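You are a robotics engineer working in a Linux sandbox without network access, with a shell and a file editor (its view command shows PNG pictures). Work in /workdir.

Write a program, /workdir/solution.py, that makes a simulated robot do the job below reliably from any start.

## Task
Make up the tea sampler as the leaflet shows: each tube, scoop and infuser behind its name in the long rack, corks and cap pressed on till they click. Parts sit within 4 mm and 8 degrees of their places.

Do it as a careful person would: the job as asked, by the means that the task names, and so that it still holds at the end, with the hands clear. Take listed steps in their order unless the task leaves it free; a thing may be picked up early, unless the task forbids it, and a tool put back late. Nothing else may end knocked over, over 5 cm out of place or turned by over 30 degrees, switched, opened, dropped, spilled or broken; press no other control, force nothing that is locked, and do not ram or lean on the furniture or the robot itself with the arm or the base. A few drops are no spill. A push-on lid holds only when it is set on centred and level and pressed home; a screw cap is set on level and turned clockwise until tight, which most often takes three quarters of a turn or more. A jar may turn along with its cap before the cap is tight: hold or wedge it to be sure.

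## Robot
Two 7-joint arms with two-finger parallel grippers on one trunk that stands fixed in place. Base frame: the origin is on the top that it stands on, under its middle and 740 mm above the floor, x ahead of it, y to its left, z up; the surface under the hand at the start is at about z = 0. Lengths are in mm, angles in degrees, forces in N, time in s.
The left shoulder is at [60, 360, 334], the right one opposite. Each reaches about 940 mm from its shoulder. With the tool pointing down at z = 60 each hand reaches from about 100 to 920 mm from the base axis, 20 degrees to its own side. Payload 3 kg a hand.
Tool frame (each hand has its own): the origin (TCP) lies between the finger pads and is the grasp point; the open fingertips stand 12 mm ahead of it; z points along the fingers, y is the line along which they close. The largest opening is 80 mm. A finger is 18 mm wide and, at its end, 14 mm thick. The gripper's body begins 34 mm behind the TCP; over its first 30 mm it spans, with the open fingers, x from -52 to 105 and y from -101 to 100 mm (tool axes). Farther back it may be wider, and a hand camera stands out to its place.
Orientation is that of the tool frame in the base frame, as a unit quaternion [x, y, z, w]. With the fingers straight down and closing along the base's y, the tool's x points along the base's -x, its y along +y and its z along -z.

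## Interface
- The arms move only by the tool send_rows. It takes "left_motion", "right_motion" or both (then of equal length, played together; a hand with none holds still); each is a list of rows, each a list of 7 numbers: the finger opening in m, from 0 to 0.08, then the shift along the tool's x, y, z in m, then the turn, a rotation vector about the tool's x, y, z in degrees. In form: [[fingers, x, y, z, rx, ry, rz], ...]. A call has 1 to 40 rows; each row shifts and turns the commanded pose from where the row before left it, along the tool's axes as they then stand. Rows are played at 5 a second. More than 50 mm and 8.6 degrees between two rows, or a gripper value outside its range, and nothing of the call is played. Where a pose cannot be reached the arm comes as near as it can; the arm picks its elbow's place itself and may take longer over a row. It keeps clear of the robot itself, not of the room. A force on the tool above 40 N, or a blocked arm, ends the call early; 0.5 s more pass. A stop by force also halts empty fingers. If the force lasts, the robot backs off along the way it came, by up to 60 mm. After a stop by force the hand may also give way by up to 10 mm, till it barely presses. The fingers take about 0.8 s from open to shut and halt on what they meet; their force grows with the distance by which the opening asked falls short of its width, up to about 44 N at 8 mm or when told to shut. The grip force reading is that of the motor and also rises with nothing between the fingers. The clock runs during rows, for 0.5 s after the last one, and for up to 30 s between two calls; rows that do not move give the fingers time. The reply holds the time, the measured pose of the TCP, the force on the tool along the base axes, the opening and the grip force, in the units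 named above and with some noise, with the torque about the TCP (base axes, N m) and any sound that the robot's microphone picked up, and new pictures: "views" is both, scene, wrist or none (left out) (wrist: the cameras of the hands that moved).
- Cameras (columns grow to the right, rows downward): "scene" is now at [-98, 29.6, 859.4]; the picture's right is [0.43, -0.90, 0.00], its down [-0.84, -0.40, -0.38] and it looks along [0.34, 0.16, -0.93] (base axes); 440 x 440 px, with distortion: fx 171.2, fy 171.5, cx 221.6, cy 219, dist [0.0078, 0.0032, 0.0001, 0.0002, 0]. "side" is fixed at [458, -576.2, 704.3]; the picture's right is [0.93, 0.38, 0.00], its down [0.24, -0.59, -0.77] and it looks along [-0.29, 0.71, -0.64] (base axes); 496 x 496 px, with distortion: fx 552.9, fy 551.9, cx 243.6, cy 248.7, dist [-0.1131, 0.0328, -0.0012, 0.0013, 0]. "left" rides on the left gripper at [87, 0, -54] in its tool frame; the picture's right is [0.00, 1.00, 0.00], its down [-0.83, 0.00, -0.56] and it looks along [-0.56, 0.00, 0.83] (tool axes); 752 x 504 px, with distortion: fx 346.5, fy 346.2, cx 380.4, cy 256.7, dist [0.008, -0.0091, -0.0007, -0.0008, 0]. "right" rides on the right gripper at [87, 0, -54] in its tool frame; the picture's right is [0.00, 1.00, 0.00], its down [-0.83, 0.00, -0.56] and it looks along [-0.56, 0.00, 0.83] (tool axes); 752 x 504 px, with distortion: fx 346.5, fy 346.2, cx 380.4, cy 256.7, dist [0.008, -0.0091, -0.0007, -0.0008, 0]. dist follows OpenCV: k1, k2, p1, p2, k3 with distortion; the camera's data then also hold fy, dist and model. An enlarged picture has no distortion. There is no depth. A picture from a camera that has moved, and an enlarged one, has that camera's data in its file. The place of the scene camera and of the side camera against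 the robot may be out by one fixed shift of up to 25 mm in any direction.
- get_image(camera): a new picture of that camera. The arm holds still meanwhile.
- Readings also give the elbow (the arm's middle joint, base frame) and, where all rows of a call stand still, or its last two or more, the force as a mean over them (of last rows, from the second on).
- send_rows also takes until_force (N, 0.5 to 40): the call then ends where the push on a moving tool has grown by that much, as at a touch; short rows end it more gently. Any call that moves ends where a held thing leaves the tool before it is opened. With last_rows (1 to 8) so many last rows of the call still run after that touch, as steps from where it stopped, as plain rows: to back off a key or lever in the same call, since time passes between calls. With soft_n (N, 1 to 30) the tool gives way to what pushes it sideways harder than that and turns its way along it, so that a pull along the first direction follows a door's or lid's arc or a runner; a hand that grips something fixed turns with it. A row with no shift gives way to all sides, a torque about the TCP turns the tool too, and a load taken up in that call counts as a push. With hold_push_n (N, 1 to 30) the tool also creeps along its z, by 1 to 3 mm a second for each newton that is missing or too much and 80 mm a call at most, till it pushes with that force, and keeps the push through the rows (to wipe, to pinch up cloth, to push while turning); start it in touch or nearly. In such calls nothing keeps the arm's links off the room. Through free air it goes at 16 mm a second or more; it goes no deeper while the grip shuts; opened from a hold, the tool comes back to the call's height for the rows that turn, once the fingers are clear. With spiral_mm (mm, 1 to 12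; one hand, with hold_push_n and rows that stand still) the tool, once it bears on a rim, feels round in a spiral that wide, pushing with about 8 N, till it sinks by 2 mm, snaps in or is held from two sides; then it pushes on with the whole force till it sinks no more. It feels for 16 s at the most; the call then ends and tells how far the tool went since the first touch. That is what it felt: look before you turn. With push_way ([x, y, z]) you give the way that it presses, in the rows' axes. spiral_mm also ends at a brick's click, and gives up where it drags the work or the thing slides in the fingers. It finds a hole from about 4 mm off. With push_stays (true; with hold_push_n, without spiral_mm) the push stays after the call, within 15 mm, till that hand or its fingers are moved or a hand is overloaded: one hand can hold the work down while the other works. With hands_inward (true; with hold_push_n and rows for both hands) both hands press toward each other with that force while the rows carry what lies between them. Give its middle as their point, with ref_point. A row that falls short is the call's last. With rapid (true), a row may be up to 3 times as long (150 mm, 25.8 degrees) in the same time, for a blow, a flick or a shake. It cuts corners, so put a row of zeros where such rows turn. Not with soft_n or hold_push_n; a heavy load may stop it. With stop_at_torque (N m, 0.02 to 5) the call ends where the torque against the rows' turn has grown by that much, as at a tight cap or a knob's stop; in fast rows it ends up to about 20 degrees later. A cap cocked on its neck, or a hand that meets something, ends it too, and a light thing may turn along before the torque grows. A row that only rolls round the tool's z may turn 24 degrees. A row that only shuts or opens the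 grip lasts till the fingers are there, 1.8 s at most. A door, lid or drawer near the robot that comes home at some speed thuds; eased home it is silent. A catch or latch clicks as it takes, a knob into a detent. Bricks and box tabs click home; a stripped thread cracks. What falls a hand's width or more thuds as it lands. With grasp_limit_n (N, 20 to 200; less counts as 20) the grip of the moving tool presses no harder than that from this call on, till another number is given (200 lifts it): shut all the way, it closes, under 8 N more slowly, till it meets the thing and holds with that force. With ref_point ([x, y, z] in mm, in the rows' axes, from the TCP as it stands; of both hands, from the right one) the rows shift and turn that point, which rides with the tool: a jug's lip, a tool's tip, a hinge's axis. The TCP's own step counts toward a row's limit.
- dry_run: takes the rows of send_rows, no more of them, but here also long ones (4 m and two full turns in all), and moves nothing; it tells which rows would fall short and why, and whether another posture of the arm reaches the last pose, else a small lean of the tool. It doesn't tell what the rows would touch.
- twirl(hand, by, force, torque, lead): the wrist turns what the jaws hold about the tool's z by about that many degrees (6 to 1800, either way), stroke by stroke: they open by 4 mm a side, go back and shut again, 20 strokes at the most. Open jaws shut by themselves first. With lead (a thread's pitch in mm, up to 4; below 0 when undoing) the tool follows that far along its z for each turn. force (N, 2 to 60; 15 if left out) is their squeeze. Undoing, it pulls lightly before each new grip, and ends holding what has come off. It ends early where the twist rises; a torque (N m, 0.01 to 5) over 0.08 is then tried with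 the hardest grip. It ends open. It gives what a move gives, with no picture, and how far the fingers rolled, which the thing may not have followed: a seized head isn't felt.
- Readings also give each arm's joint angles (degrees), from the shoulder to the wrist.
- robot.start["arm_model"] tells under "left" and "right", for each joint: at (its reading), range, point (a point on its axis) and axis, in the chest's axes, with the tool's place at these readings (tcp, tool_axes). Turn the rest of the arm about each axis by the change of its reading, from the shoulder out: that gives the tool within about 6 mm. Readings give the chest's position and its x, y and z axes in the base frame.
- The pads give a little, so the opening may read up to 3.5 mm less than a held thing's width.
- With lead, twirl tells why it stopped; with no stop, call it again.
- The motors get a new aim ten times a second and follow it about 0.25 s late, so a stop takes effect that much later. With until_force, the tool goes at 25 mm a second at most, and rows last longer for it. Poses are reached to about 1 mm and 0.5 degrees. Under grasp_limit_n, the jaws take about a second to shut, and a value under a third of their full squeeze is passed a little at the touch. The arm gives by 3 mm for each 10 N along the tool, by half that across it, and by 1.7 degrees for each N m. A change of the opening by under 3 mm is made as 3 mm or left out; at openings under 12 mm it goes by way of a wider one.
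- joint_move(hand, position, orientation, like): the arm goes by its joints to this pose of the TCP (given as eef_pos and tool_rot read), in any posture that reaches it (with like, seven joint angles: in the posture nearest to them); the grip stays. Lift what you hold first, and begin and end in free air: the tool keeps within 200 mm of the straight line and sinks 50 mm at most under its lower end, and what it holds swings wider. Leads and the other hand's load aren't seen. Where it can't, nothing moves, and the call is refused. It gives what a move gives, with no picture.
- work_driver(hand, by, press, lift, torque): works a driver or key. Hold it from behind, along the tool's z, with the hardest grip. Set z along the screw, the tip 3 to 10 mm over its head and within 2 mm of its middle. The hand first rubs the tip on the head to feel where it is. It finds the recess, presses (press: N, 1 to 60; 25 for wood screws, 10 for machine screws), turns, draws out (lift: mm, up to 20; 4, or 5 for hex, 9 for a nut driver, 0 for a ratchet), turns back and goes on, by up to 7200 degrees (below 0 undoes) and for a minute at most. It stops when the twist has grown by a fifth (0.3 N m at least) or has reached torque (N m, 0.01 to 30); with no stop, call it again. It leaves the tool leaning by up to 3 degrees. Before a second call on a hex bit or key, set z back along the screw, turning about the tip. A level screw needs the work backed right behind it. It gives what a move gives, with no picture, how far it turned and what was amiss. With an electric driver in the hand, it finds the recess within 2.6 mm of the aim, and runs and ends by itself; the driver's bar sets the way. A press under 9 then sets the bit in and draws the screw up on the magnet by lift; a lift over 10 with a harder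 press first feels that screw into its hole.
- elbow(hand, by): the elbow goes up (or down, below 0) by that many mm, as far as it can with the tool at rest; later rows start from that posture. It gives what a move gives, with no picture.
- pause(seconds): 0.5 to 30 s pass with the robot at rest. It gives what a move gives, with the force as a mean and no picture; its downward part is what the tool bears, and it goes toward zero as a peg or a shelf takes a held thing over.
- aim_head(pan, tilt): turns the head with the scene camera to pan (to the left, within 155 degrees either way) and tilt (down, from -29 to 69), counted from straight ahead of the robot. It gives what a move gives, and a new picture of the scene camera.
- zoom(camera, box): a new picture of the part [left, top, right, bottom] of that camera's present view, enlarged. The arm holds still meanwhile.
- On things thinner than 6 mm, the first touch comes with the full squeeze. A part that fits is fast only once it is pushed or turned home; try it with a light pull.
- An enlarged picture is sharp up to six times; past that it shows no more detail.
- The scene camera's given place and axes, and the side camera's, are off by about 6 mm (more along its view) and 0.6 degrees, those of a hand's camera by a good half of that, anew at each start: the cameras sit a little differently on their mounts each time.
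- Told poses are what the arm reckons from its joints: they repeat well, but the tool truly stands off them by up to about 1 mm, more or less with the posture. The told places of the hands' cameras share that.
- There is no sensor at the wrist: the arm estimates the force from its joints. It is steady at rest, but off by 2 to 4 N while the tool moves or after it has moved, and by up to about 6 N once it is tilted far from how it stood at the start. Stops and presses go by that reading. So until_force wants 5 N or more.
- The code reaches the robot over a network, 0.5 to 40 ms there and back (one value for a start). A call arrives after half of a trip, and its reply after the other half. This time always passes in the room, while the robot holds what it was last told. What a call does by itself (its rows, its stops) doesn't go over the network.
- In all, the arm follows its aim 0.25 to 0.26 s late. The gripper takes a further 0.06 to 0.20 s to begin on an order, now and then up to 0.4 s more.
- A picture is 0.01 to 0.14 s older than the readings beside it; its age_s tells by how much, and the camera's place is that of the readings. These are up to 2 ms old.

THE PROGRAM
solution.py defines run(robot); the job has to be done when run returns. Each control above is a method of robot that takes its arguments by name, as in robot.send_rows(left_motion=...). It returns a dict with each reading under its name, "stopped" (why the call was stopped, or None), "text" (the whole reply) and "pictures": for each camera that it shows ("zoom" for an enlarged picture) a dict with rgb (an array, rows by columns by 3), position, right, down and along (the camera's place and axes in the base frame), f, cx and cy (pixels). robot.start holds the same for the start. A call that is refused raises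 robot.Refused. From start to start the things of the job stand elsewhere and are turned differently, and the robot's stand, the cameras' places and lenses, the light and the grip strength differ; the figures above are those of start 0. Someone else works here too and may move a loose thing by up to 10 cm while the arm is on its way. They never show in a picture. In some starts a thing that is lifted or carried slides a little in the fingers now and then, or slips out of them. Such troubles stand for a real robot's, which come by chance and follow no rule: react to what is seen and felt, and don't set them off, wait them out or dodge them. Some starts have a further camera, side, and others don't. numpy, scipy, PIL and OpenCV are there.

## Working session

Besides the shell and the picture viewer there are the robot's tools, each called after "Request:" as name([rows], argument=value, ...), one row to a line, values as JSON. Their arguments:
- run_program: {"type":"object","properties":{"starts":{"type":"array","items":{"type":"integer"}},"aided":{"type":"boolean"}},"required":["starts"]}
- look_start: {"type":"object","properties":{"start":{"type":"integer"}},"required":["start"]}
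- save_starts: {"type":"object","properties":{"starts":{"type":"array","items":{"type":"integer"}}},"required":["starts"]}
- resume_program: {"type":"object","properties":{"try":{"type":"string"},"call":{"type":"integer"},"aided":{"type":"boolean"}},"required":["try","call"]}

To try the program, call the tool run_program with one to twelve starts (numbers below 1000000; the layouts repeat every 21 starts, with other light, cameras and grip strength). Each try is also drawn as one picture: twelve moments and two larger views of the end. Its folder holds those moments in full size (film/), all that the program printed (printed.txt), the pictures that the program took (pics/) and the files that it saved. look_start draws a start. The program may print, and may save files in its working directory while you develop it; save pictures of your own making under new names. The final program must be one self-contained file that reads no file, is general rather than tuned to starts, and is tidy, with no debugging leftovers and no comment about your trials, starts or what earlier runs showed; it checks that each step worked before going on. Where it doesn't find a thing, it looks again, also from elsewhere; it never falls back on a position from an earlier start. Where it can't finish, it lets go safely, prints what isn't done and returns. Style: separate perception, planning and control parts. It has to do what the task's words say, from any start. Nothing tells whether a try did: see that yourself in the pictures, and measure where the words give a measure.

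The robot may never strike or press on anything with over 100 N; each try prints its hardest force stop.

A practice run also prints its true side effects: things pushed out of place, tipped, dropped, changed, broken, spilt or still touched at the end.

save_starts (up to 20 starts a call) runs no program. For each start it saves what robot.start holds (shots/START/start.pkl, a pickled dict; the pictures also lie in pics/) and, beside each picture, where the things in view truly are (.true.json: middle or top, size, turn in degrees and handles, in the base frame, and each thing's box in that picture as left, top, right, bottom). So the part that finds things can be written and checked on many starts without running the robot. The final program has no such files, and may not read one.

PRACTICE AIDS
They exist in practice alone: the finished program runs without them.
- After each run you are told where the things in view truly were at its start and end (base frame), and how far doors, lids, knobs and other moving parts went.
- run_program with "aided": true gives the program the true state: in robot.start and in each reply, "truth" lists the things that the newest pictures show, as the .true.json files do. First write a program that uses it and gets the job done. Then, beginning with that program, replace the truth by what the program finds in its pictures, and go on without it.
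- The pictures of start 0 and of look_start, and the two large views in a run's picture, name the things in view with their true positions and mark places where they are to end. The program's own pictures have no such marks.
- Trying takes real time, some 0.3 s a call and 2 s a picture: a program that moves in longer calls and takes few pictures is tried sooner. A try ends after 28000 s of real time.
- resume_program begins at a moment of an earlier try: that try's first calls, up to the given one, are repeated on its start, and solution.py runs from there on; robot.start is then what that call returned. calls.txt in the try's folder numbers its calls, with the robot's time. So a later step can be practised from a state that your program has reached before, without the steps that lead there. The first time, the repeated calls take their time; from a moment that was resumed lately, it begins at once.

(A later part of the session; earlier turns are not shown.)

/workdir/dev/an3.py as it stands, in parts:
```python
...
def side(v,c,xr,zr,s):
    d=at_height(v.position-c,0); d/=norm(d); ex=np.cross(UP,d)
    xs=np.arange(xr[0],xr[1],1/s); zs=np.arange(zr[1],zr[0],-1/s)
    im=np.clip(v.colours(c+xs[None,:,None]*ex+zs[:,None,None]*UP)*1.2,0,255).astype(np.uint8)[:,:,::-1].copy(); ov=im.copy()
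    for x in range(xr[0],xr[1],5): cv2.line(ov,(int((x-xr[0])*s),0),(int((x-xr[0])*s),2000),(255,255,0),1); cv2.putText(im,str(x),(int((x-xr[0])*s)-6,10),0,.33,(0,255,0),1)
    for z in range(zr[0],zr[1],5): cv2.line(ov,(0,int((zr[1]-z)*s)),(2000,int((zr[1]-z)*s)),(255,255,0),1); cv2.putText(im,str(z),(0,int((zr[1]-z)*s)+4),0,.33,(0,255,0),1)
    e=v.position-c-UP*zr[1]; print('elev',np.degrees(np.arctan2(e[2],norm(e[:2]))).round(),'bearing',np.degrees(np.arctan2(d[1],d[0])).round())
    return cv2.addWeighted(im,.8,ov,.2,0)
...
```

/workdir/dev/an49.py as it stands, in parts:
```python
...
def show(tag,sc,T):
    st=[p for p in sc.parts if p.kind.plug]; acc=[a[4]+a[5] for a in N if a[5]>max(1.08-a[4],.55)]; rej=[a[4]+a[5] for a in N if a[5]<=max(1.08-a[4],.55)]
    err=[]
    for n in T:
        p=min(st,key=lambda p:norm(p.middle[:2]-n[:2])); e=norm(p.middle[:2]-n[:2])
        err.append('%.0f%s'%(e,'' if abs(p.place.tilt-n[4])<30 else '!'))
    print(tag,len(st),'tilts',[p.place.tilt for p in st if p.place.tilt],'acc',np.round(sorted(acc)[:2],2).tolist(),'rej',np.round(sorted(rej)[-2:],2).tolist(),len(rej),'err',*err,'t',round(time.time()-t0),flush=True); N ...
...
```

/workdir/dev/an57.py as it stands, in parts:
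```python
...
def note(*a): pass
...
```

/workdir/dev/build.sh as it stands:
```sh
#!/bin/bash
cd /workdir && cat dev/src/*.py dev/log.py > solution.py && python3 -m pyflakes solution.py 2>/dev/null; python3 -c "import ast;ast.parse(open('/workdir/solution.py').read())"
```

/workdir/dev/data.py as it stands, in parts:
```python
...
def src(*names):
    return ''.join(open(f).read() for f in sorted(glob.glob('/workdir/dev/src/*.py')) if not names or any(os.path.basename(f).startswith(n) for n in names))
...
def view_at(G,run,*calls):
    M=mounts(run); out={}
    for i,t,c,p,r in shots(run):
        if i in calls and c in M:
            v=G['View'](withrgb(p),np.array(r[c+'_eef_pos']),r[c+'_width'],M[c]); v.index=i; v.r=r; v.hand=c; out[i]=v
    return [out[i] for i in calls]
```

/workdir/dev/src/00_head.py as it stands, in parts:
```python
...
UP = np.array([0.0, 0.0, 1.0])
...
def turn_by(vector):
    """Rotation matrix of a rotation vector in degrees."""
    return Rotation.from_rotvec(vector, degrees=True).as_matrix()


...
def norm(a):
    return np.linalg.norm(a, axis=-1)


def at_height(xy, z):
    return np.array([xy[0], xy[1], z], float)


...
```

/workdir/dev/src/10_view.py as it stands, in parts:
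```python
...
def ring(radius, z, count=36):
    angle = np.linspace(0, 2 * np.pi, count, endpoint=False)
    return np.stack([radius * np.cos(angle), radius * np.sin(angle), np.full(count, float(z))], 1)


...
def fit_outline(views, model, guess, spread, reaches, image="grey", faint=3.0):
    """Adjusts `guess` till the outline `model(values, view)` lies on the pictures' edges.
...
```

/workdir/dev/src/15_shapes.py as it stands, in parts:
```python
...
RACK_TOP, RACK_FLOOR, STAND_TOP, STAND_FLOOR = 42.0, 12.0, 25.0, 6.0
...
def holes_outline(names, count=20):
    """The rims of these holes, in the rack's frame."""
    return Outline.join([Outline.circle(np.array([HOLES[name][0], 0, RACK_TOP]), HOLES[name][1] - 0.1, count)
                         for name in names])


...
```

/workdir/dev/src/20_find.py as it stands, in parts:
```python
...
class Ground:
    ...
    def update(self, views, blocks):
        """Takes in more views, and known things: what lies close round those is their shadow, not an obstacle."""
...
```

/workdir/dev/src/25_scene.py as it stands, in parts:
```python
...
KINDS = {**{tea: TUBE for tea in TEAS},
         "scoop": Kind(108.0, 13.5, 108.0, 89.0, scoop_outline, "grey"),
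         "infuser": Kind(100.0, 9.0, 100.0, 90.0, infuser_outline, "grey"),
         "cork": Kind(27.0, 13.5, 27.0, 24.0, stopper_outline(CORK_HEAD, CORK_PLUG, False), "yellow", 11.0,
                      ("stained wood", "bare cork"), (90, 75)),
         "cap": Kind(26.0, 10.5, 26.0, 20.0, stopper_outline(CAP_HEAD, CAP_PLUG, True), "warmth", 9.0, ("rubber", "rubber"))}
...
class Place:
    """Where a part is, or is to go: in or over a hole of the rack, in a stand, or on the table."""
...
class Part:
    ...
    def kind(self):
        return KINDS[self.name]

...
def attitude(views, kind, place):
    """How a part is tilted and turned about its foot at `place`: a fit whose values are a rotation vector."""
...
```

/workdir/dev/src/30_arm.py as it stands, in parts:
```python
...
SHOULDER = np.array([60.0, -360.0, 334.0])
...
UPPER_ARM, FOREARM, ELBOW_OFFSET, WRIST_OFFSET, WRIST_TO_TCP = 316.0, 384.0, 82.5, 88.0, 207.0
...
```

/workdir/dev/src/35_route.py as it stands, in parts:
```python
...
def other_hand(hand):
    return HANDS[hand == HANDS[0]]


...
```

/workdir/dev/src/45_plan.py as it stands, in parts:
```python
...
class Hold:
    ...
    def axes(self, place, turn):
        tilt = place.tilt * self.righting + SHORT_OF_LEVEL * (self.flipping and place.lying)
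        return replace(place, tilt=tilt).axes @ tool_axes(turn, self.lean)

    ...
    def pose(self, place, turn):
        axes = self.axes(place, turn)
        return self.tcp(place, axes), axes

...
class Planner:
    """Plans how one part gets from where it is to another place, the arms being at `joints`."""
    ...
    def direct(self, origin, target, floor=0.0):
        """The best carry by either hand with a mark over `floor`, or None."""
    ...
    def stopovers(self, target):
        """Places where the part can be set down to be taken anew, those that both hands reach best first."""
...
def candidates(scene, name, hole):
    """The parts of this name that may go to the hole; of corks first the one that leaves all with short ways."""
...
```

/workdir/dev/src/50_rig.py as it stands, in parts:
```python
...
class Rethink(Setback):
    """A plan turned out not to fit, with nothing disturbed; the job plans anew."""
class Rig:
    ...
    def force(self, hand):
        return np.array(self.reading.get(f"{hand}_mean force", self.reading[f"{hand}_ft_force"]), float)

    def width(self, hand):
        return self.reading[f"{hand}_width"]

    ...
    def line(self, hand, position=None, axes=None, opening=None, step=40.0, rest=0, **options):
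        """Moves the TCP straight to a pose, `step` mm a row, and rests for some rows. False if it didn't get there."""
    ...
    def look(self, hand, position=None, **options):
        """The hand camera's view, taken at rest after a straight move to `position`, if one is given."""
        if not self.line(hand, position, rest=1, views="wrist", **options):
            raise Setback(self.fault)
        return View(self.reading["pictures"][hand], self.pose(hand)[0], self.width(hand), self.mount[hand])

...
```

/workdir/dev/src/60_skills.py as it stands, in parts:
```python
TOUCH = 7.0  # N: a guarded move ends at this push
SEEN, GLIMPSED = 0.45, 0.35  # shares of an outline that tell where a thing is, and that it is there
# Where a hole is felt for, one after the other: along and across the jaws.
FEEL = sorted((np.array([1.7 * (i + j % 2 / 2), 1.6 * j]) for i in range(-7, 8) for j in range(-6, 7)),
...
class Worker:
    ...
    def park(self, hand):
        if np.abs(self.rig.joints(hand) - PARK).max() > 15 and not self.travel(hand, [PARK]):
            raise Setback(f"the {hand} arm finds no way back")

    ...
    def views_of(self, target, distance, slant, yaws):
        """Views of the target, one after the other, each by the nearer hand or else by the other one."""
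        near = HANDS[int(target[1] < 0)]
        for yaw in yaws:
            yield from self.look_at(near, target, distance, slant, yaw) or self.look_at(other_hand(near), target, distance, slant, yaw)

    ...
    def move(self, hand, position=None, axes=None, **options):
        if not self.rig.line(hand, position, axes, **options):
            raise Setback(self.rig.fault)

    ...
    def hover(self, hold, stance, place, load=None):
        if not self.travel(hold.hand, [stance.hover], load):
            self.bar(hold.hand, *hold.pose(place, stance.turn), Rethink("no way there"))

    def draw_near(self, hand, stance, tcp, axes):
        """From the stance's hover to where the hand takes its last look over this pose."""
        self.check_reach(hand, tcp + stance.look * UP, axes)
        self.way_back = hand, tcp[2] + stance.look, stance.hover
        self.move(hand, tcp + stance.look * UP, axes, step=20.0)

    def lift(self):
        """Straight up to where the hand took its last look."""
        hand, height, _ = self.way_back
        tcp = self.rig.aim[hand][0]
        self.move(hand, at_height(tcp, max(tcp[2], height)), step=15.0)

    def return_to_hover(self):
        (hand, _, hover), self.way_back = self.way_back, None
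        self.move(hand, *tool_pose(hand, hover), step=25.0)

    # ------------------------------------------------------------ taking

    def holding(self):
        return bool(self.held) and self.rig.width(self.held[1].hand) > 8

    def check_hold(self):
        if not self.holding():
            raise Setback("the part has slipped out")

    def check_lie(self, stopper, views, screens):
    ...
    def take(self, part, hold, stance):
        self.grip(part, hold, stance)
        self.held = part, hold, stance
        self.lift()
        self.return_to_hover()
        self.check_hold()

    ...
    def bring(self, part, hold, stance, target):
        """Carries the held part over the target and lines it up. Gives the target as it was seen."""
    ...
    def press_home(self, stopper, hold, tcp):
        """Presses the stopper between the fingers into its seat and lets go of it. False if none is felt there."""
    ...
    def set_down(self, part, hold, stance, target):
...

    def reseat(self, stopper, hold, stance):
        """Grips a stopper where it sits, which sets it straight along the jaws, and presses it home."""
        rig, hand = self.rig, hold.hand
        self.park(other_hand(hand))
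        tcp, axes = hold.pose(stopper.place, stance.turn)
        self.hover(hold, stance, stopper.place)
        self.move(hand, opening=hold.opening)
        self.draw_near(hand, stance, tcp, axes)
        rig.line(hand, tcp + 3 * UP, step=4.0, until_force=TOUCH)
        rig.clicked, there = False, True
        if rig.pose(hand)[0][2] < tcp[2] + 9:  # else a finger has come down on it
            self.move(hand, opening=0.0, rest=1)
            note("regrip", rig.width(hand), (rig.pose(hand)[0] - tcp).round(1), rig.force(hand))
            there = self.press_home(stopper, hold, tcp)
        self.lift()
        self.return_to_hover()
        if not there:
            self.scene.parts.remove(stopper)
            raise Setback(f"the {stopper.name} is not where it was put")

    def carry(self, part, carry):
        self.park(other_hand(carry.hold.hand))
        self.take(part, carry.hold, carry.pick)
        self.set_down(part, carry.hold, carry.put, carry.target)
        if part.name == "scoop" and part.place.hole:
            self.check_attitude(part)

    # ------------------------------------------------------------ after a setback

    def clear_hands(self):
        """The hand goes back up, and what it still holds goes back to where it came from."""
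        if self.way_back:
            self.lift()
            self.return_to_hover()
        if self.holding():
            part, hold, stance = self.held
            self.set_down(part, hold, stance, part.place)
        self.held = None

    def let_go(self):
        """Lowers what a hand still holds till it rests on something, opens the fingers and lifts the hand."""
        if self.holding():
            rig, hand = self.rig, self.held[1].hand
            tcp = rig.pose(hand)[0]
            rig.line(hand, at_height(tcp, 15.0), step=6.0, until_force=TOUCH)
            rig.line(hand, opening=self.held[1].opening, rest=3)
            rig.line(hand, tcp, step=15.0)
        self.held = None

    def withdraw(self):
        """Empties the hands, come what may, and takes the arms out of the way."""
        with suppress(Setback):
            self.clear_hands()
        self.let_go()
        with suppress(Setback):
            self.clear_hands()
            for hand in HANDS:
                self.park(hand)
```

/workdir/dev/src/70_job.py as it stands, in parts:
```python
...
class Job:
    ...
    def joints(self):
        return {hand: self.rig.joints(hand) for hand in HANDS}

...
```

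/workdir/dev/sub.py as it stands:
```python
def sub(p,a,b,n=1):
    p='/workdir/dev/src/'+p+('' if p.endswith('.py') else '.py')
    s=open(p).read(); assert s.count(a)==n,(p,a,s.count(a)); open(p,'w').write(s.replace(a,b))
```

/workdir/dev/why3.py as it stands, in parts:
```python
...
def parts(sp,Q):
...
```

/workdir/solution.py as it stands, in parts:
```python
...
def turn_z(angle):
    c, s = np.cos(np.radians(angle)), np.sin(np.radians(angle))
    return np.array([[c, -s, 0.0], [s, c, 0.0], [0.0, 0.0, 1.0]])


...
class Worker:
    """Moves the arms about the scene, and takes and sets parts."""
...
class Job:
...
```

```bash
cd /workdir && python3 - <<'E'
import sys; sys.path.insert(0,'dev')
from sub import sub
S='60_skills'
sub('25_scene','''    return max((fit_outline(views, outline, [0, 0, turn], [3, 3, 15], (12, 8, 5, 3, 2, 2), kind.image) for turn in (0, -20, 20)),
               key=lambda fit: fit.support)
''','''    guesses = [tilt + turn * UP for tilt in [np.zeros(3), *ring(7.0, 0, 6 * (not place.hole))] for turn in (0, -20, 20)]
    return max((fit_outline(views, outline, guess, [3, 3, 15], (12, 8, 5, 3, 2, 2), kind.image) for guess in guesses),
               key=lambda fit: fit.support)
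''')
sub(S,'''    def check_attitude(self, part):
        """Takes note of how a part in the rack is turned, and of a flaw if it leans or faces amiss."""
        seat = self.scene.seat(part.place.hole)
        views = list(self.views_of(seat.foot + 100 * UP, 200, 35, (seat.yaw + 155, seat.yaw + 205)))
        fit = views and attitude(views, part.kind, seat)
        note("attitude", fit and (fit.values.round(1), round(fit.support, 2)))
        if fit and fit.support > SEEN and norm(fit.values) > 5.5:
            part.place, part.flaw = replace(seat, yaw=seat.yaw + fit.values[2]), "sits askew"
''','''    def sight_attitude(self, tool, place):
        """How a tool is tilted and turned against this place, as a rotation vector; zero if that doesn't show."""
        views = list(self.views_of(place.foot + 100 * UP, 200, 35, (place.yaw + 155, place.yaw + 205)))
        fit = views and attitude(views, tool.kind, place)
        note("attitude", fit and (fit.values.round(1), round(fit.support, 2)))
        return fit.values if fit and fit.support > SEEN else np.zeros(3)

    def check_attitude(self, tool):
        """Takes note of a flaw if a tool in the rack leans or faces amiss."""
        seat = self.scene.seat(tool.place.hole)
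        turn = self.sight_attitude(tool, seat)
        if norm(turn) > 5.5:
            tool.place, tool.flaw = replace(seat, yaw=seat.yaw + turn[2]), "sits askew"
''')
sub(S,'''        """Straight up to where the hand took its last look."""
        hand, height, _ = self.way_back
        tcp = self.rig.aim[hand][0]
        self.move(hand, at_height(tcp, max(tcp[2], height)), step=15.0)
''','''        """Straight up to where the hand took its last look, edging away from the foot of an arm if the robot balks."""
        rig, (hand, height, _) = self.rig, self.way_back
        for _ in range(3):
            tcp = rig.aim[hand][0]
            if rig.line(hand, at_height(tcp, max(tcp[2], height)), step=15.0):
                return
            if rig.fault != OUT_OF_REACH:
                raise Setback(rig.fault)
            rig.line(hand, rig.aim[hand][0] + 2.0 * off_shoulder(tcp))
        raise Setback(f"the {hand} hand can't be lifted")
''')
sub('50_rig','''("out of reach" if "out of reach" in self.reading["text"] else None)''','''(OUT_OF_REACH if OUT_OF_REACH in self.reading["text"] else None)''')
sub('50_rig','''class Setback(Exception):''','''OUT_OF_REACH = "out of reach"


class Setback(Exception):''')
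sub(S,'''Rethink("out of reach")''','''Rethink(OUT_OF_REACH)''')
sub('45_plan','''        away = at_height(tcp - WRIST_TO_TCP * axes[:, 2] - SHOULDER * [1, -np.sign(tcp[1]), 1], 0)
        away /= norm(away)
''','''        away = off_shoulder(tcp - WRIST_TO_TCP * axes[:, 2])
''')
sub('30_arm','''def link_frames(hand, joints):''','''def off_shoulder(point):
    """The level direction from the nearer shoulder to this point."""
    away = at_height(point - SHOULDER * [1, -np.sign(point[1]), 1], 0)
    return away / norm(away)


def link_frames(hand, joints):''')
sub('45_plan','''    planner = Planner(scene, stopper, joints)
    return next(filter(None, (planner.direct(stopper.place, place, late + 0.05) for place in planner.stopovers(None))), None)
''','''    planner, best = Planner(scene, stopper, joints), None
    for place in planner.stopovers(None):
        best = planner.direct(stopper.place, place, 0.05 + (best.mark if best else late)) or best
    return best
''')
E
grep -n "def direct" -A12 dev/src/45_plan.py
```

```text
226:    def direct(self, origin, target, floor=0.0):
227-        """The best carry by either hand with a mark over `floor`, or None."""
228-        best, turn = None, origin.tilt - target.tilt
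229-        for holds in self.holds(origin, turn > 0, not target.hole) if turn < 180 else []:
230-            if max(best.mark if best else 0, floor) >= min(GOOD, holds[0].firmness(0)):
231-                break
232-            for carry in filter(None, (self.carry(hold, origin, target, floor) for hold in holds)):
233-                if not best or carry.merit > best.merit:
234-                    best = carry
235-        return best
236-
237-    def holds(self, place, righting, tips_too):
238-        """Pairs of holds, one for each hand, the plainest first."""
```

```bash
cd /workdir && python3 - <<'E'
import sys; sys.path.insert(0,'dev')
from sub import sub
S='60_skills'
s=open('dev/src/60_skills.py').read()
a=s.index('    def reseat(self'); b=s.index('    def carry(self, part, carry):')
s=s[:a]+'''    def carry(self, part, carry):
        self.park(other_hand(carry.hold.hand))
        self.take(part, carry.hold, carry.pick)
        self.set_down(part, carry.hold, carry.put, carry.target)
        if part.name == "scoop" and part.place.hole:
            self.check_attitude(part)

    # ------------------------------------------------------------ setting straight

    def pinch(self, part, hold, stance, opening):
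        """Shuts the fingers on a part that leans, which sets it straight along the jaws. False if one comes down on it."""
        rig, hand = self.rig, hold.hand
        self.park(other_hand(hand))
        tcp, axes = hold.pose(part.place, stance.turn)
        self.hover(hold, stance, part.place)
        self.move(hand, opening=opening)
        self.draw_near(hand, stance, tcp, axes)
        rig.line(hand, tcp + 3 * UP, step=4.0, until_force=TOUCH)
        rig.clicked = False
        if rig.pose(hand)[0][2] > tcp[2] + 9:
            return False
        self.move(hand, opening=0.0, rest=1)
        note("regrip", rig.width(hand), (rig.pose(hand)[0] - tcp).round(1), rig.force(hand))
        return True

    def reseat(self, stopper, hold, stance):
        """Sets a stopper straight where it sits, and presses it home."""
        tcp, _ = hold.pose(stopper.place, stance.turn)
        gone = self.pinch(stopper, hold, stance, hold.opening) and not self.press_home(stopper, hold, tcp)
        self.rise()
        if gone:
            self.scene.parts.remove(stopper)
            raise Setback(f"the {stopper.name} is not where it was put")

    def set_upright(self, tool, hold, stance):
        if self.pinch(tool, hold, stance, hold.opening + 2 * MOST_LEAN):
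            self.move(hold.hand, opening=hold.opening, rest=3)
        self.rise()

'''+s[s.index('    # ------------------------------------------------------------ after a setback'):]
s=s.replace('''        self.lift()
        self.return_to_hover()
''','''        self.rise()
''').replace('''            self.lift()
            self.return_to_hover()
''','''            self.rise()
''')
open('dev/src/60_skills.py','w').write(s)
sub(S,'''    # ------------------------------------------------------------ taking
''','''    def rise(self):
        self.lift()
        self.return_to_hover()

    # ------------------------------------------------------------ taking
''')
sub(S,'''# Where a hole is felt for''','''MOST_LEAN = 16.0  # how far the top of a tool may lean over in its stand
# Where a hole is felt for''')
E
sed -n '/def take/,/def drag/p;/def set_down/,/def carry/p;/def clear_hands/,/def let_go/p' dev/src/60_skills.py
```

```text
    def take(self, part, hold, stance):
        self.grip(part, hold, stance)
        self.held = part, hold, stance
        self.rise()
        self.check_hold()

    def drag(self, tool, carry):
    def set_down(self, part, hold, stance, target):
        rig, hand = self.rig, hold.hand
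        target = self.bring(part, hold, stance, target)
        tcp, axes = hold.pose(target, stance.turn)
        rig.clicked, to_press = False, bool(part.kind.plug and target.hole)
        tcp = self.feel_in(hand, target.depth, tcp - hold.skew(stance.turn) * axes[:, 1], axes)
        if tcp is None:
            if to_press:  # one that slipped out has landed there
                self.scene.parts.append(Part(part.name, target, "sits askew"))
            raise Setback(f"the place for the {part.name} is taken")
        part.place, part.flaw = target, "is not pressed home" if to_press else None
        if to_press:
            there = self.press_home(part, hold, tcp)
            self.lift()
        else:
            self.move(hand, opening=hold.opening, rest=2)
            self.held = None
            self.lift()
            there = self.sight_part(part, rig.look(hand), 5.0, self.scene.screens(part)) > SEEN
        self.return_to_hover()
        if not there and (to_press or self.is_gone(part)):
            self.scene.parts.remove(part)
            raise Setback(f"the {part.name} is not where it was put")

    def carry(self, part, carry):
    def clear_hands(self):
        """The hand goes back up, and what it still holds goes back to where it came from."""
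        if self.way_back:
            self.rise()
        if self.holding():
            part, hold, stance = self.held
            self.set_down(part, hold, stance, part.place)
        self.held = None

    def let_go(self):
```

```bash
cd /workdir && python3 - <<'E'
import sys; sys.path.insert(0,'dev')
from sub import sub
S='60_skills'
sub('25_scene',"for turn in (0, -20, 20)]","for turn in (0, -20, 20, -40, 40)]")
sub(S,'''        self.held = part, hold, stance
        self.rise()
        self.check_hold()
''','''        self.held, hold.width = (part, hold, stance), self.rig.width(hold.hand)
        self.rise()
        self.check_hold()
        if hold.slid(self.rig.width(hold.hand)) is not hold:
            raise Setback(f"the {part.name} has slid in the fingers")
''')
sub(S,'''        rig, hand = self.rig, hold.hand
        target = self.bring(part, hold, stance, target)
''','''        rig, hand = self.rig, hold.hand
        hold = hold.slid(rig.width(hand))
        target = self.bring(part, hold, stance, target)
''')
sub(S,'''        part.place, part.flaw = target, "is not pressed home" if to_press else None
''','''        part.place = target
''')
sub(S,'''            self.scene.parts.remove(part)
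            raise Setback(f"the {part.name} is not where it was put")

    def carry(self, part, carry):
        self.park(other_hand(carry.hold.hand))
        self.take(part, carry.hold, carry.pick)
        self.set_down(part, carry.hold, carry.put, carry.target)
''','''            self.lose(part)

    def lose(self, part):
        """A stopper is sought anew on the table; any other part is tried again where it should be."""
        if part.kind.plug:
            self.scene.parts.remove(part)
        raise Setback(f"the {part.name} is not where it was put")

    def carry(self, part, carry):
        self.park(other_hand(carry.hold.hand))
        part.flaw = "may be out of true"
        self.take(part, carry.hold, carry.pick)
        self.set_down(part, carry.hold, carry.put, carry.target)
        if not part.kind.plug:
            part.flaw = None
''')
sub(S,'''            self.scene.parts.remove(stopper)
            raise Setback(f"the {stopper.name} is not where it was put")
''','''            self.lose(stopper)
''')
P='45_plan'
sub(P,'''        self.key = hand, lean, righting, tip
''','''        self.key = hand, lean, righting, tip
        self.width = 2 * kind.radius  # between the fingers as they shut
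        self.slant = 4.5 if kind is KINDS["scoop"] else 0.0
''')
sub(P,'''        return 4.5 * np.sin(np.radians(turn)) ** 3 * (self.kind is KINDS["scoop"])
''','''        return self.slant * np.sin(np.radians(turn)) ** 3

    def slid(self, width):
        """The hold that the fingers have at this width: as the scoop slides down, they close in on its cut-away side."""
        loss = self.width - width
        if not self.slant or loss < 0.8:
            return self
        hold = copy.copy(self)
        hold.grip, hold.slant = self.grip + np.interp(loss, [1, 4, 9], [9, 18, 28]), 14.5
        return hold
''')
J='70_job'
sub(J,'''    def choose(self, name, hole):
''','''    def straighten(self, tool):
        """Sets a tool upright if it leans in its stand, and takes note of how it faces."""
        for _ in range(3):
            about_x, about_y, about_z = self.worker.sight_attitude(tool, tool.place)
            tool.place = replace(tool.place, yaw=tool.place.yaw + about_z)
            bearing = np.degrees(np.arctan2(-about_x, about_y))
            regrip = np.hypot(about_x, about_y) > 2.5 and Planner(self.scene, tool, self.joints()).regrip(bearing)
            if not regrip:
                return
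            note("UPRIGHT", round(bearing), regrip[0].key, regrip[1].turn, round(regrip[1].mark, 2))
            self.worker.set_upright(tool, *regrip)

    def choose(self, name, hole):
''')
sub(J,'''        for part in candidates(self.scene, name, hole):
''','''        for part in candidates(self.scene, name, hole):
            if name in TOOLS and part.flaw and not part.place.hole:
                self.straighten(part)
''')
sub(J,"for part in self.scene.parts if part.flaw]","for part in self.scene.parts if part.flaw and part.place.hole]")
sub('15_shapes','''RACK_TOP, RACK_FLOOR''','''TOOLS = ("scoop", "infuser")
RACK_TOP, RACK_FLOOR''')
sub('15_shapes','''holes_outline(("scoop", "infuser"), 30)''','''holes_outline(TOOLS, 30)''')
sub('25_scene','''zip(("scoop", "infuser"), tools)''','''zip(TOOLS, tools)''')
E
cat > dev/an64.py <<'E'
import sys,re; sys.path.insert(0,'dev')
from data import *
G={}; exec(src(),G); G['note']=lambda *a:None; globals().update(G); np.set_printoptions(precision=1,suppress=True)
pl=Place(np.array([330.,-355.5,6]),80,depth=19)
for calls in ((609,612),(643,675),(707,740),(740,771),(675,707)):
    f=attitude(view_at(G,'runs/027_start154',*calls),KINDS['infuser'],pl); print(calls,f.values,round(f.support,2),(turn_by(f.values)@UP)[:2]*100)
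E
python3 dev/an64.py; grep -h attitude runs/02[57]*/notes.txt | cut -d' ' -f3- | tr '\n' ' ' | sed 's/array//g;s/np.float64//g;s/  */ /g' | cut -c1-1200
```

```text
(609, 612) [ 0.4 -0.2  0. ] 0.99 [-0.4 -0.8]
(643, 675) [-5.8  5.7  3.2] 1.0 [ 9.7 10.3]
(707, 740) [-5.6  6.   2.8] 0.76 [10.1  9.9]
(740, 771) [-5.6  6.6  2.4] 0.88 [11.3 10. ]
(675, 707) [-5.6  5.9  2.9] 1.0 [10.1 10.1]
(([ 0.3, -0. , 4.7]), (0.91)) (([-0. , 0.8, 1.2]), (0.67)) (([0.4, 0.6, 2.5]), (0.72)) (([0.8, 0.1, 5.4]), (0.92)) (([ 0.1, -0.8, 1. ]), (1.0)) (([-0. , 0.2, 1.1]), (1.0)) (([0.1, 0.7, 1.6]), (0.95)) (([ 0.5, -0. , -2.2]), (0.99)) (([-1.4, 0.1, 2.9]), (1.0)) (([ 0.6, 0.6, -2.7]), (0.94)) (([0.4, 0.4, 2.1]), (0.97)) (([0.2, 0.4, 2.3]), (0.94)) (([0.1, 0.7, 3. ]), (0.66)) (([ 0.2, -0. , -3.6]), (0.69)) (([-0.4, 0.8, -0.6]), (0.88)) (([ 0.3, -0.9, -3.3]), (0.7)) (([ 1.8, -0.6, 0.1]), (1.0)) (([ 0.9, 0.4, -1.1]), (0.97)) (([0.4, 0.4, 0.9]), (0.96)) (([-0.1, 0.4, -1.9]), (0.89)) 
```

```bash
cd /workdir && cat > dev/drop3.py <<'E'


STEPS = STEPS[-3:]
Job.make_room = lambda self: None
_grip, _st = Worker.grip, {}
def _grip2(self, part, hold, stance):
    _grip(self, part, hold, stance); g, h = self.rig, hold.hand
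    if part.name not in TOOLS or part.place.hole: return
    n = _st[part.name] = _st.get(part.name, 0) + 1
    rng = _st.setdefault('rng', np.random.default_rng(int(abs(g.robot.start['pictures']['left']['f']) * 1000)))
    tcp, axes = g.aim[h]
    if n == 1:
        a = rng.uniform(0, 360); R = turn_by(turn_z(a) @ [0, 8.0, 0]); piv = part.place.foot + 10 * UP
        g.line(h, piv + R @ (tcp - piv), R @ axes, step=4); g.line(h, opening=hold.opening + 12, rest=3); note('LEANED', part.name, round(a)); raise Setback('test lean')
    if n == 2 and part.name == 'scoop':
        s = rng.uniform(10, 27); w = g.width(h)
        g.line(h, opening=hold.opening, rest=3); g.line(h, tcp + s * UP); g.line(h, opening=0.0, rest=2); note('SLID', round(s), w, g.width(h))
        self.held, hold.width = (part, hold, stance), w
        self.way_back = h, self.way_back[1] + s, self.way_back[2]
        self.rise(); note('width', g.width(h)); self.check_hold(); raise Setback('test slide')
Worker.grip = _grip2
E
sh dev/build.sh; cat dev/drop3.py >> solution.py
```

```text
(no output)
```

Request:
run_program(starts=[84,100,162,154,1,5,8,10], aided=true)

```text
start 84: the program ran to its end; ended at 847 s after 399 calls; force stops 0; side effects: none; picture: runs/030_start84/film.png
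truly, at the start (base frame, mm): sampler rack middle [203.0, 181.0, 21.0], turned -93.0 degrees; mint tube middle [233.0, -157.0, 56.0], turned -113.0 degrees; rose tube middle [176.0, 466.0, 56.0], turned -82.0 degrees; chamomile tube middle [302.0, -213.0, 56.0], turned -89.0 degrees; lavender tube middle [184.0, 581.0, 56.0], turned -108.0 degrees; marigold tube middle [234.0, -215.0, 56.0], turned -65.0 degrees; cornflower tube middle [252.0, 577.0, 56.0], turned -84.0 degrees; rosehip tube middle [180.0, 524.0, 56.0], turned -97.0 degrees; cinnamon tube middle [231.0, -99.0, 56.0], turned -104.0 degrees; tea scoop middle [248.0, 519.0, 60.0], turned -94.0 degrees; stick infuser middle [301.0, -156.0, 56.0], turned -88.0 degrees; cork stopper middle [16.0, 224.0, 14.0], turned 165.0 degrees; cork stopper middle [389.0, 484.0, 14.0], turned -12.0 degrees; cork stopper middle [356.0, 62.0, 14.0], turned 12.0 degrees; cork stopper middle [96.0, 231.0, 14.0], turned 128.0 degrees; cork stopper middle [75.0, 62.0, 14.0], turned -3.0 degrees
truly, at the end (base frame, mm): sampler rack middle [203.0, 181.0, 21.0], turned -93.0 degrees; mint tube middle [233.0, -157.0, 56.0], turned -113.0 degrees; rose tube middle [176.0, 466.0, 56.0], turned -82.0 degrees; chamomile tube middle [302.0, -213.0, 56.0], turned -89.0 degrees; lavender tube middle [184.0, 581.0, 56.0], turned -108.0 degrees; marigold tube middle [234.0, -215.0, 56.0], turned -65.0 degrees; cornflower tube middle [252.0, 577.0, 56.0], turned -84.0 degrees; rosehip tube middle [180.0, 524.0, 56.0], turned -97.0 degrees; cinnamon tube middle [231.0, -99.0, 56.0], turned -104.0 degrees; tea scoop middle [211.0, 344.0, 66.0], turned -94.0 degrees; stick infuser middle [194.0, 17.0, 62.0], turned -107.0 degrees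; cork stopper middle [16.0, 224.0, 14.0], turned 165.0 degrees; cork stopper middle [389.0, 484.0, 14.0], turned -12.0 degrees; cork stopper middle [356.0, 62.0, 14.0], turned 12.0 degrees; cork stopper middle [96.0, 231.0, 14.0], turned 128.0 degrees; cork stopper middle [75.0, 62.0, 14.0], turned -3.0 degrees
SETBACK scoop scoop 164 test lean
SETBACK scoop scoop 256 the scoop is not where it was
SETBACK scoop scoop 405 the part has slipped out
SETBACK infuser infuser 714 test lean
The tea sampler is made up.

start 100: the program ran to its end; ended at 1162 s after 828 calls; force stops 0; side effects: none; picture: runs/030_start100/film.png
truly, at the start (base frame, mm): sampler rack middle [260.0, 220.0, 21.0], turned -90.0 degrees; mint tube middle [275.0, -94.0, 56.0], turned -116.0 degrees; rose tube middle [178.0, 481.0, 56.0], turned -92.0 degrees; chamomile tube middle [342.0, -153.0, 56.0], turned -92.0 degrees; lavender tube middle [206.0, 594.0, 56.0], turned -118.0 degrees; marigold tube middle [274.0, -152.0, 56.0], turned -68.0 degrees; cornflower tube middle [272.0, 577.0, 56.0], turned -94.0 degrees; rosehip tube middle [192.0, 537.0, 56.0], turned -107.0 degrees; cinnamon tube middle [276.0, -36.0, 56.0], turned -107.0 degrees; tea scoop middle [258.0, 521.0, 60.0], turned -104.0 degrees; stick infuser middle [343.0, -96.0, 56.0], turned -91.0 degrees; cork stopper middle [453.0, 381.0, 14.0], turned -91.0 degrees; cork stopper middle [396.0, 114.0, 14.0], turned 134.0 degrees; cork stopper middle [391.0, 313.0, 14.0], turned 83.0 degrees; cork stopper middle [358.0, 567.0, 14.0], turned 11.0 degrees; cork stopper middle [123.0, 168.0, 14.0], turned -176.0 degrees
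truly, at the end (base frame, mm): sampler rack middle [260.0, 220.0, 21.0], turned -90.0 degrees; mint tube middle [275.0, -94.0, 56.0], turned -116.0 degrees; rose tube middle [158.0, 489.0, 56.0], turned -99.0 degrees; chamomile tube middle [342.0, -153.0, 56.0], turned -92.0 degrees; lavender tube middle [198.0, 602.0, 56.0], turned -121.0 degrees; marigold tube middle [274.0, -152.0, 56.0], turned -68.0 degrees; cornflower tube middle [263.0, 579.0, 56.0], turned -93.0 degrees; rosehip tube middle [178.0, 545.0, 56.0], turned -113.0 degrees; cinnamon tube middle [276.0, -36.0, 56.0], turned -107.0 degrees; tea scoop middle [245.0, 363.0, 50.0], turned -76.0 degrees; stick infuser middle [343.0, -96.0, 56.0], turned -91.0 degrees; cork stopper middle [453.0, 381.0, 14.0], turned -91.0 degrees; cork stopper middle [396.0, 114.0, 14.0], turned 134.0 degrees; cork stopper middle [391.0, 313.0, 14.0], turned 83.0 degrees; cork stopper middle [358.0, 567.0, 14.0], turned 11.0 degrees; cork stopper middle [123.0, 168.0, 14.0], turned -176.0 degrees
SETBACK scoop scoop 113 test lean
SETBACK scoop scoop 298 test slide
SETBACK scoop scoop 606 the part doesn't go in
SETBACK scoop scoop 1024 the scoop is not where it was put
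SETBACK scoop scoop 1088 the scoop is not where it was
SETBACK scoop scoop 1154 the scoop is not where it was
Stopped: the scoop is not where it was
Not done: infuser to the infuser hole; cap to the infuser hole; the scoop at the scoop hole may be out of true

start 162: the program ran to its end; ended at 951 s after 669 calls; force stops 0; side effects: none; picture: runs/030_start162/film.png
truly, at the start (base frame, mm): sampler rack middle [288.0, 229.0, 21.0], turned -94.0 degrees; mint tube middle [304.0, -90.0, 56.0], turned -139.0 degrees; rose tube middle [341.0, 490.0, 56.0], turned -71.0 degrees; chamomile tube middle [343.0, -170.0, 56.0], turned -115.0 degrees; lavender tube middle [327.0, 605.0, 56.0], turned -97.0 degrees; marigold tube middle [281.0, -143.0, 56.0], turned -91.0 degrees; cornflower tube middle [395.0, 613.0, 56.0], turned -73.0 degrees; rosehip tube middle [334.0, 548.0, 56.0], turned -86.0 degrees; cinnamon tube middle [328.0, -37.0, 56.0], turned -130.0 degrees; tea scoop middle [402.0, 556.0, 60.0], turned -83.0 degrees; stick infuser middle [367.0, -117.0, 56.0], turned -114.0 degrees; cork stopper middle [431.0, 224.0, 14.0], turned 121.0 degrees; cork stopper middle [182.0, 511.0, 14.0], turned 118.0 degrees; cork stopper middle [119.0, 185.0, 14.0], turned 107.0 degrees; cork stopper middle [386.0, 93.0, 14.0], turned 27.0 degrees; cork stopper middle [402.0, 292.0, 14.0], turned -91.0 degrees
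truly, at the end (base frame, mm): sampler rack middle [288.0, 229.0, 21.0], turned -94.0 degrees; mint tube middle [304.0, -90.0, 56.0], turned -139.0 degrees; rose tube middle [323.0, 489.0, 56.0], turned -74.0 degrees; chamomile tube middle [343.0, -170.0, 56.0], turned -115.0 degrees; lavender tube middle [312.0, 607.0, 56.0], turned -96.0 degrees; marigold tube middle [281.0, -143.0, 56.0], turned -91.0 degrees; cornflower tube middle [381.0, 614.0, 56.0], turned -71.0 degrees; rosehip tube middle [317.0, 548.0, 56.0], turned -87.0 degrees; cinnamon tube middle [328.0, -37.0, 56.0], turned -130.0 degrees; tea scoop middle [260.0, 387.0, 38.0], turned -81.0 degrees; stick infuser middle [367.0, -117.0, 56.0], turned -114.0 degrees; cork stopper middle [431.0, 224.0, 14.0], turned 121.0 degrees; cork stopper middle [182.0, 511.0, 14.0], turned 118.0 degrees; cork stopper middle [119.0, 185.0, 14.0], turned 107.0 degrees; cork stopper middle [386.0, 93.0, 14.0], turned 27.0 degrees; cork stopper middle [402.0, 292.0, 14.0], turned -91.0 degrees
SETBACK scoop scoop 114 test lean
SETBACK scoop scoop 280 test slide
SETBACK scoop scoop 583 the part doesn't go in
SETBACK scoop scoop 831 the scoop is not where it was put
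SETBACK scoop scoop 883 the scoop is not where it was
SETBACK scoop scoop 945 the scoop is not where it was
Stopped: the scoop is not where it was
Not done: infuser to the infuser hole; cap to the infuser hole; the scoop at the scoop hole may be out of true

start 154: the program ran to its end; ended at 647 s after 280 calls; force stops 0; side effects: none; picture: runs/030_start154/film.png
truly, at the start (base frame, mm): sampler rack middle [228.0, -20.0, 21.0], turned -83.0 degrees; mint tube middle [263.0, -346.0, 56.0], turned -124.0 degrees; rose tube middle [246.0, 235.0, 56.0], turned -90.0 degrees; chamomile tube middle [322.0, -413.0, 56.0], turned -100.0 degrees; lavender tube middle [271.0, 349.0, 56.0], turned -116.0 degrees; marigold tube middle [254.0, -403.0, 56.0], turned -76.0 degrees; cornflower tube middle [337.0, 334.0, 56.0], turned -92.0 degrees; rosehip tube middle [258.0, 292.0, 56.0], turned -105.0 degrees; cinnamon tube middle [272.0, -288.0, 56.0], turned -115.0 degrees; tea scoop middle [325.0, 278.0, 60.0], turned -102.0 degrees; stick infuser middle [330.0, -356.0, 56.0], turned -99.0 degrees; cork stopper middle [331.0, -35.0, 14.0], turned 81.0 degrees; cork stopper middle [455.0, -86.0, 14.0], turned 157.0 degrees; cork stopper middle [352.0, 147.0, 14.0], turned 90.0 degrees; cork stopper middle [419.0, -261.0, 14.0], turned 91.0 degrees; cork stopper middle [85.0, -125.0, 14.0], turned -17.0 degrees
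truly, at the end (base frame, mm): sampler rack middle [228.0, -20.0, 21.0], turned -83.0 degrees; mint tube middle [263.0, -346.0, 56.0], turned -124.0 degrees; rose tube middle [245.0, 233.0, 56.0], turned -91.0 degrees; chamomile tube middle [322.0, -413.0, 56.0], turned -100.0 degrees; lavender tube middle [272.0, 346.0, 56.0], turned -117.0 degrees; marigold tube middle [254.0, -403.0, 56.0], turned -76.0 degrees; cornflower tube middle [338.0, 330.0, 56.0], turned -93.0 degrees; rosehip tube middle [258.0, 289.0, 56.0], turned -106.0 degrees; cinnamon tube middle [272.0, -288.0, 56.0], turned -115.0 degrees; tea scoop middle [315.0, 268.0, 59.0], turned -103.0 degrees; stick infuser middle [330.0, -356.0, 56.0], turned -99.0 degrees; cork stopper middle [331.0, -35.0, 14.0], turned 81.0 degrees; cork stopper middle [455.0, -86.0, 14.0], turned 157.0 degrees; cork stopper middle [352.0, 147.0, 14.0], turned 90.0 degrees; cork stopper middle [419.0, -261.0, 14.0], turned 91.0 degrees; cork stopper middle [85.0, -125.0, 14.0], turned -17.0 degrees
SETBACK scoop scoop 121 test lean
SETBACK scoop scoop 217 the scoop is not where it was
SETBACK scoop scoop 373 the scoop is not where it was
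SETBACK scoop scoop 461 something is in the way to the scoop
SETBACK scoop scoop 550 the scoop is not where it was
SETBACK scoop scoop 639 the scoop is not where it was
Stopped: the scoop is not where it was
Not done: scoop to the scoop hole; infuser to the infuser hole; cap to the infuser hole

start 1: the program ran to its end; ended at 615 s after 283 calls; force stops 0; side effects: none; picture: runs/030_start1/film.png
truly, at the start (base frame, mm): sampler rack middle [266.0, 0.0, 21.0], turned -90.0 degrees; mint tube middle [314.0, -340.0, 56.0], turned -103.0 degrees; rose tube middle [309.0, 265.0, 56.0], turned -89.0 degrees; chamomile tube middle [392.0, -382.0, 56.0], turned -79.0 degrees; lavender tube middle [330.0, 379.0, 56.0], turned -115.0 degrees; marigold tube middle [326.0, -397.0, 56.0], turned -55.0 degrees; cornflower tube middle [397.0, 367.0, 56.0], turned -91.0 degrees; rosehip tube middle [320.0, 322.0, 56.0], turned -104.0 degrees; cinnamon tube middle [302.0, -283.0, 56.0], turned -94.0 degrees; tea scoop middle [387.0, 310.0, 60.0], turned -101.0 degrees; stick infuser middle [380.0, -326.0, 56.0], turned -78.0 degrees; cork stopper middle [227.0, 302.0, 14.0], turned -173.0 degrees; cork stopper middle [467.0, 384.0, 14.0], turned 87.0 degrees; cork stopper middle [394.0, 151.0, 14.0], turned -130.0 degrees; cork stopper middle [80.0, 136.0, 14.0], turned 129.0 degrees; cork stopper middle [146.0, 147.0, 14.0], turned 110.0 degrees
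truly, at the end (base frame, mm): sampler rack middle [266.0, 0.0, 21.0], turned -90.0 degrees; mint tube middle [314.0, -340.0, 56.0], turned -103.0 degrees; rose tube middle [310.0, 264.0, 56.0], turned -90.0 degrees; chamomile tube middle [392.0, -382.0, 56.0], turned -79.0 degrees; lavender tube middle [333.0, 378.0, 56.0], turned -115.0 degrees; marigold tube middle [326.0, -397.0, 56.0], turned -55.0 degrees; cornflower tube middle [400.0, 365.0, 56.0], turned -92.0 degrees; rosehip tube middle [321.0, 321.0, 56.0], turned -105.0 degrees; cinnamon tube middle [302.0, -283.0, 56.0], turned -94.0 degrees; tea scoop middle [392.0, 329.0, 35.0], turned 56.0 degrees; stick infuser middle [380.0, -326.0, 56.0], turned -78.0 degrees; cork stopper middle [227.0, 302.0, 14.0], turned -173.0 degrees; cork stopper middle [467.0, 384.0, 14.0], turned 87.0 degrees; cork stopper middle [394.0, 151.0, 14.0], turned -130.0 degrees; cork stopper middle [80.0, 136.0, 14.0], turned 129.0 degrees; cork stopper middle [146.0, 147.0, 14.0], turned 110.0 degrees
SETBACK scoop scoop 118 test lean
SETBACK scoop scoop 299 stopped in row 4 (right hand): the held thing left
SETBACK scoop scoop 377 the scoop is not where it was
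SETBACK scoop scoop 455 the scoop is not where it was
SETBACK scoop scoop 531 the scoop is not where it was
SETBACK scoop scoop 608 the scoop is not where it was
Stopped: the scoop is not where it was
Not done: scoop to the scoop hole; infuser to the infuser hole; cap to the infuser hole

start 5: the program ran to its end; ended at 658 s after 344 calls; force stops 0; side effects: none; picture: runs/030_start5/film.png
truly, at the start (base frame, mm): sampler rack middle [247.0, 76.0, 21.0], turned -87.0 degrees; mint tube middle [337.0, -226.0, 56.0], turned -111.0 degrees; rose tube middle [267.0, 363.0, 56.0], turned -89.0 degrees; chamomile tube middle [409.0, -279.0, 56.0], turned -87.0 degrees; lavender tube middle [289.0, 477.0, 56.0], turned -115.0 degrees; marigold tube middle [341.0, -284.0, 56.0], turned -63.0 degrees; cornflower tube middle [356.0, 464.0, 56.0], turned -91.0 degrees; rosehip tube middle [278.0, 420.0, 56.0], turned -104.0 degrees; cinnamon tube middle [333.0, -168.0, 56.0], turned -102.0 degrees; tea scoop middle [345.0, 407.0, 60.0], turned -101.0 degrees; stick infuser middle [405.0, -221.0, 56.0], turned -86.0 degrees; cork stopper middle [422.0, 312.0, 14.0], turned -169.0 degrees; cork stopper middle [353.0, 160.0, 14.0], turned -166.0 degrees; cork stopper middle [348.0, 52.0, 14.0], turned 9.0 degrees; cork stopper middle [91.0, 73.0, 14.0], turned -40.0 degrees; cork stopper middle [425.0, 186.0, 14.0], turned 115.0 degrees
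truly, at the end (base frame, mm): sampler rack middle [247.0, 76.0, 21.0], turned -87.0 degrees; mint tube middle [337.0, -226.0, 56.0], turned -111.0 degrees; rose tube middle [268.0, 363.0, 56.0], turned -89.0 degrees; chamomile tube middle [409.0, -279.0, 56.0], turned -87.0 degrees; lavender tube middle [290.0, 476.0, 56.0], turned -115.0 degrees; marigold tube middle [342.0, -284.0, 56.0], turned -63.0 degrees; cornflower tube middle [357.0, 464.0, 56.0], turned -90.0 degrees; rosehip tube middle [279.0, 420.0, 56.0], turned -104.0 degrees; cinnamon tube middle [333.0, -168.0, 56.0], turned -102.0 degrees; tea scoop middle [238.0, 238.0, 66.0], turned -88.0 degrees; stick infuser middle [256.0, -86.0, 62.0], turned -61.0 degrees; cork stopper middle [422.0, 312.0, 14.0], turned -169.0 degrees; cork stopper middle [353.0, 160.0, 14.0], turned -166.0 degrees; cork stopper middle [348.0, 52.0, 14.0], turned 9.0 degrees; cork stopper middle [91.0, 73.0, 14.0], turned -40.0 degrees; cork stopper middle [425.0, 186.0, 14.0], turned 115.0 degrees
SETBACK scoop scoop 124 test lean
SETBACK scoop scoop 294 stopped in row 4 (right hand): the held thing left
SETBACK infuser infuser 532 test lean
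The tea sampler is made up.

start 8: the program ran to its end; ended at 1033 s after 378 calls; force stops 0; side effects: none; picture: runs/030_start8/film.png
truly, at the start (base frame, mm): sampler rack middle [259.0, 20.0, 21.0], turned 88.0 degrees; mint tube middle [256.0, -312.0, 56.0], turned -116.0 degrees; rose tube middle [264.0, 320.0, 56.0], turned -77.0 degrees; chamomile tube middle [323.0, -372.0, 56.0], turned -92.0 degrees; lavender tube middle [262.0, 436.0, 56.0], turned -103.0 degrees; marigold tube middle [255.0, -370.0, 56.0], turned -68.0 degrees; cornflower tube middle [330.0, 438.0, 56.0], turned -79.0 degrees; rosehip tube middle [263.0, 378.0, 56.0], turned -92.0 degrees; cinnamon tube middle [257.0, -254.0, 56.0], turned -107.0 degrees; tea scoop middle [331.0, 380.0, 60.0], turned -89.0 degrees; stick infuser middle [324.0, -314.0, 56.0], turned -91.0 degrees; cork stopper middle [404.0, 152.0, 14.0], turned 34.0 degrees; cork stopper middle [208.0, 256.0, 14.0], turned -107.0 degrees; cork stopper middle [133.0, -106.0, 14.0], turned -91.0 degrees; cork stopper middle [369.0, 61.0, 14.0], turned 162.0 degrees; cork stopper middle [162.0, 55.0, 14.0], turned 18.0 degrees
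truly, at the end (base frame, mm): sampler rack middle [259.0, 20.0, 21.0], turned 88.0 degrees; mint tube middle [256.0, -312.0, 56.0], turned -116.0 degrees; rose tube middle [266.0, 322.0, 56.0], turned -76.0 degrees; chamomile tube middle [323.0, -372.0, 56.0], turned -92.0 degrees; lavender tube middle [262.0, 437.0, 56.0], turned -102.0 degrees; marigold tube middle [255.0, -370.0, 56.0], turned -68.0 degrees; cornflower tube middle [330.0, 439.0, 56.0], turned -78.0 degrees; rosehip tube middle [263.0, 380.0, 56.0], turned -90.0 degrees; cinnamon tube middle [257.0, -254.0, 56.0], turned -107.0 degrees; tea scoop middle [323.0, 389.0, 59.0], turned -79.0 degrees; stick infuser middle [324.0, -314.0, 56.0], turned -91.0 degrees; cork stopper middle [404.0, 152.0, 14.0], turned 34.0 degrees; cork stopper middle [208.0, 256.0, 14.0], turned -107.0 degrees; cork stopper middle [133.0, -106.0, 14.0], turned -91.0 degrees; cork stopper middle [369.0, 61.0, 14.0], turned 162.0 degrees; cork stopper middle [162.0, 55.0, 14.0], turned 18.0 degrees
SETBACK scoop scoop 125 test lean
SETBACK scoop scoop 215 no way there
SETBACK scoop scoop 350 no way there
SETBACK scoop scoop 490 the scoop is not where it was
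SETBACK scoop scoop 577 no way there
SETBACK scoop scoop 647 something is in the way to the scoop
SETBACK scoop scoop 787 no way there
SETBACK scoop scoop 932 the scoop is not where it was
SETBACK scoop scoop 1026 the scoop is not where it was
Stopped: the scoop is not where it was
Not done: scoop to the scoop hole; infuser to the infuser hole; cap to the infuser hole

start 10: the program ran to its end; ended at 838 s after 424 calls; force stops 0; side effects: none; picture: runs/030_start10/film.png
truly, at the start (base frame, mm): sampler rack middle [288.0, -20.0, 21.0], turned -80.0 degrees; mint tube middle [314.0, -372.0, 56.0], turned -117.0 degrees; rose tube middle [252.0, 241.0, 56.0], turned -77.0 degrees; chamomile tube middle [379.0, -433.0, 56.0], turned -93.0 degrees; lavender tube middle [249.0, 357.0, 56.0], turned -103.0 degrees; marigold tube middle [311.0, -430.0, 56.0], turned -69.0 degrees; cornflower tube middle [317.0, 359.0, 56.0], turned -79.0 degrees; rosehip tube middle [251.0, 299.0, 56.0], turned -92.0 degrees; cinnamon tube middle [316.0, -314.0, 56.0], turned -108.0 degrees; tea scoop middle [319.0, 301.0, 60.0], turned -89.0 degrees; stick infuser middle [382.0, -375.0, 56.0], turned -92.0 degrees; cork stopper middle [144.0, 236.0, 14.0], turned 83.0 degrees; cork stopper middle [126.0, 181.0, 14.0], turned 156.0 degrees; cork stopper middle [99.0, -54.0, 14.0], turned -99.0 degrees; cork stopper middle [489.0, -274.0, 14.0], turned 23.0 degrees; cork stopper middle [107.0, -122.0, 14.0], turned -12.0 degrees
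truly, at the end (base frame, mm): sampler rack middle [288.0, -20.0, 21.0], turned -80.0 degrees; mint tube middle [314.0, -372.0, 56.0], turned -117.0 degrees; rose tube middle [252.0, 241.0, 56.0], turned -77.0 degrees; chamomile tube middle [379.0, -433.0, 56.0], turned -93.0 degrees; lavender tube middle [249.0, 357.0, 56.0], turned -103.0 degrees; marigold tube middle [311.0, -430.0, 56.0], turned -69.0 degrees; cornflower tube middle [317.0, 359.0, 56.0], turned -79.0 degrees; rosehip tube middle [251.0, 299.0, 56.0], turned -92.0 degrees; cinnamon tube middle [316.0, -314.0, 56.0], turned -108.0 degrees; tea scoop middle [310.0, 290.0, 36.0], turned 174.0 degrees; stick infuser middle [382.0, -375.0, 56.0], turned -92.0 degrees; cork stopper middle [144.0, 236.0, 14.0], turned 83.0 degrees; cork stopper middle [126.0, 181.0, 14.0], turned 156.0 degrees; cork stopper middle [99.0, -54.0, 14.0], turned -99.0 degrees; cork stopper middle [489.0, -274.0, 14.0], turned 23.0 degrees; cork stopper middle [107.0, -122.0, 14.0], turned -12.0 degrees
SETBACK scoop scoop 121 test lean
SETBACK scoop scoop 350 test slide
SETBACK scoop scoop 459 the scoop is not where it was put
SETBACK scoop scoop 540 the scoop is not where it was
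SETBACK scoop scoop 748 the scoop is not where it was
SETBACK scoop scoop 831 the scoop is not where it was
Stopped: the scoop is not where it was
Not done: scoop to the scoop hole; infuser to the infuser hole; cap to the infuser hole
```

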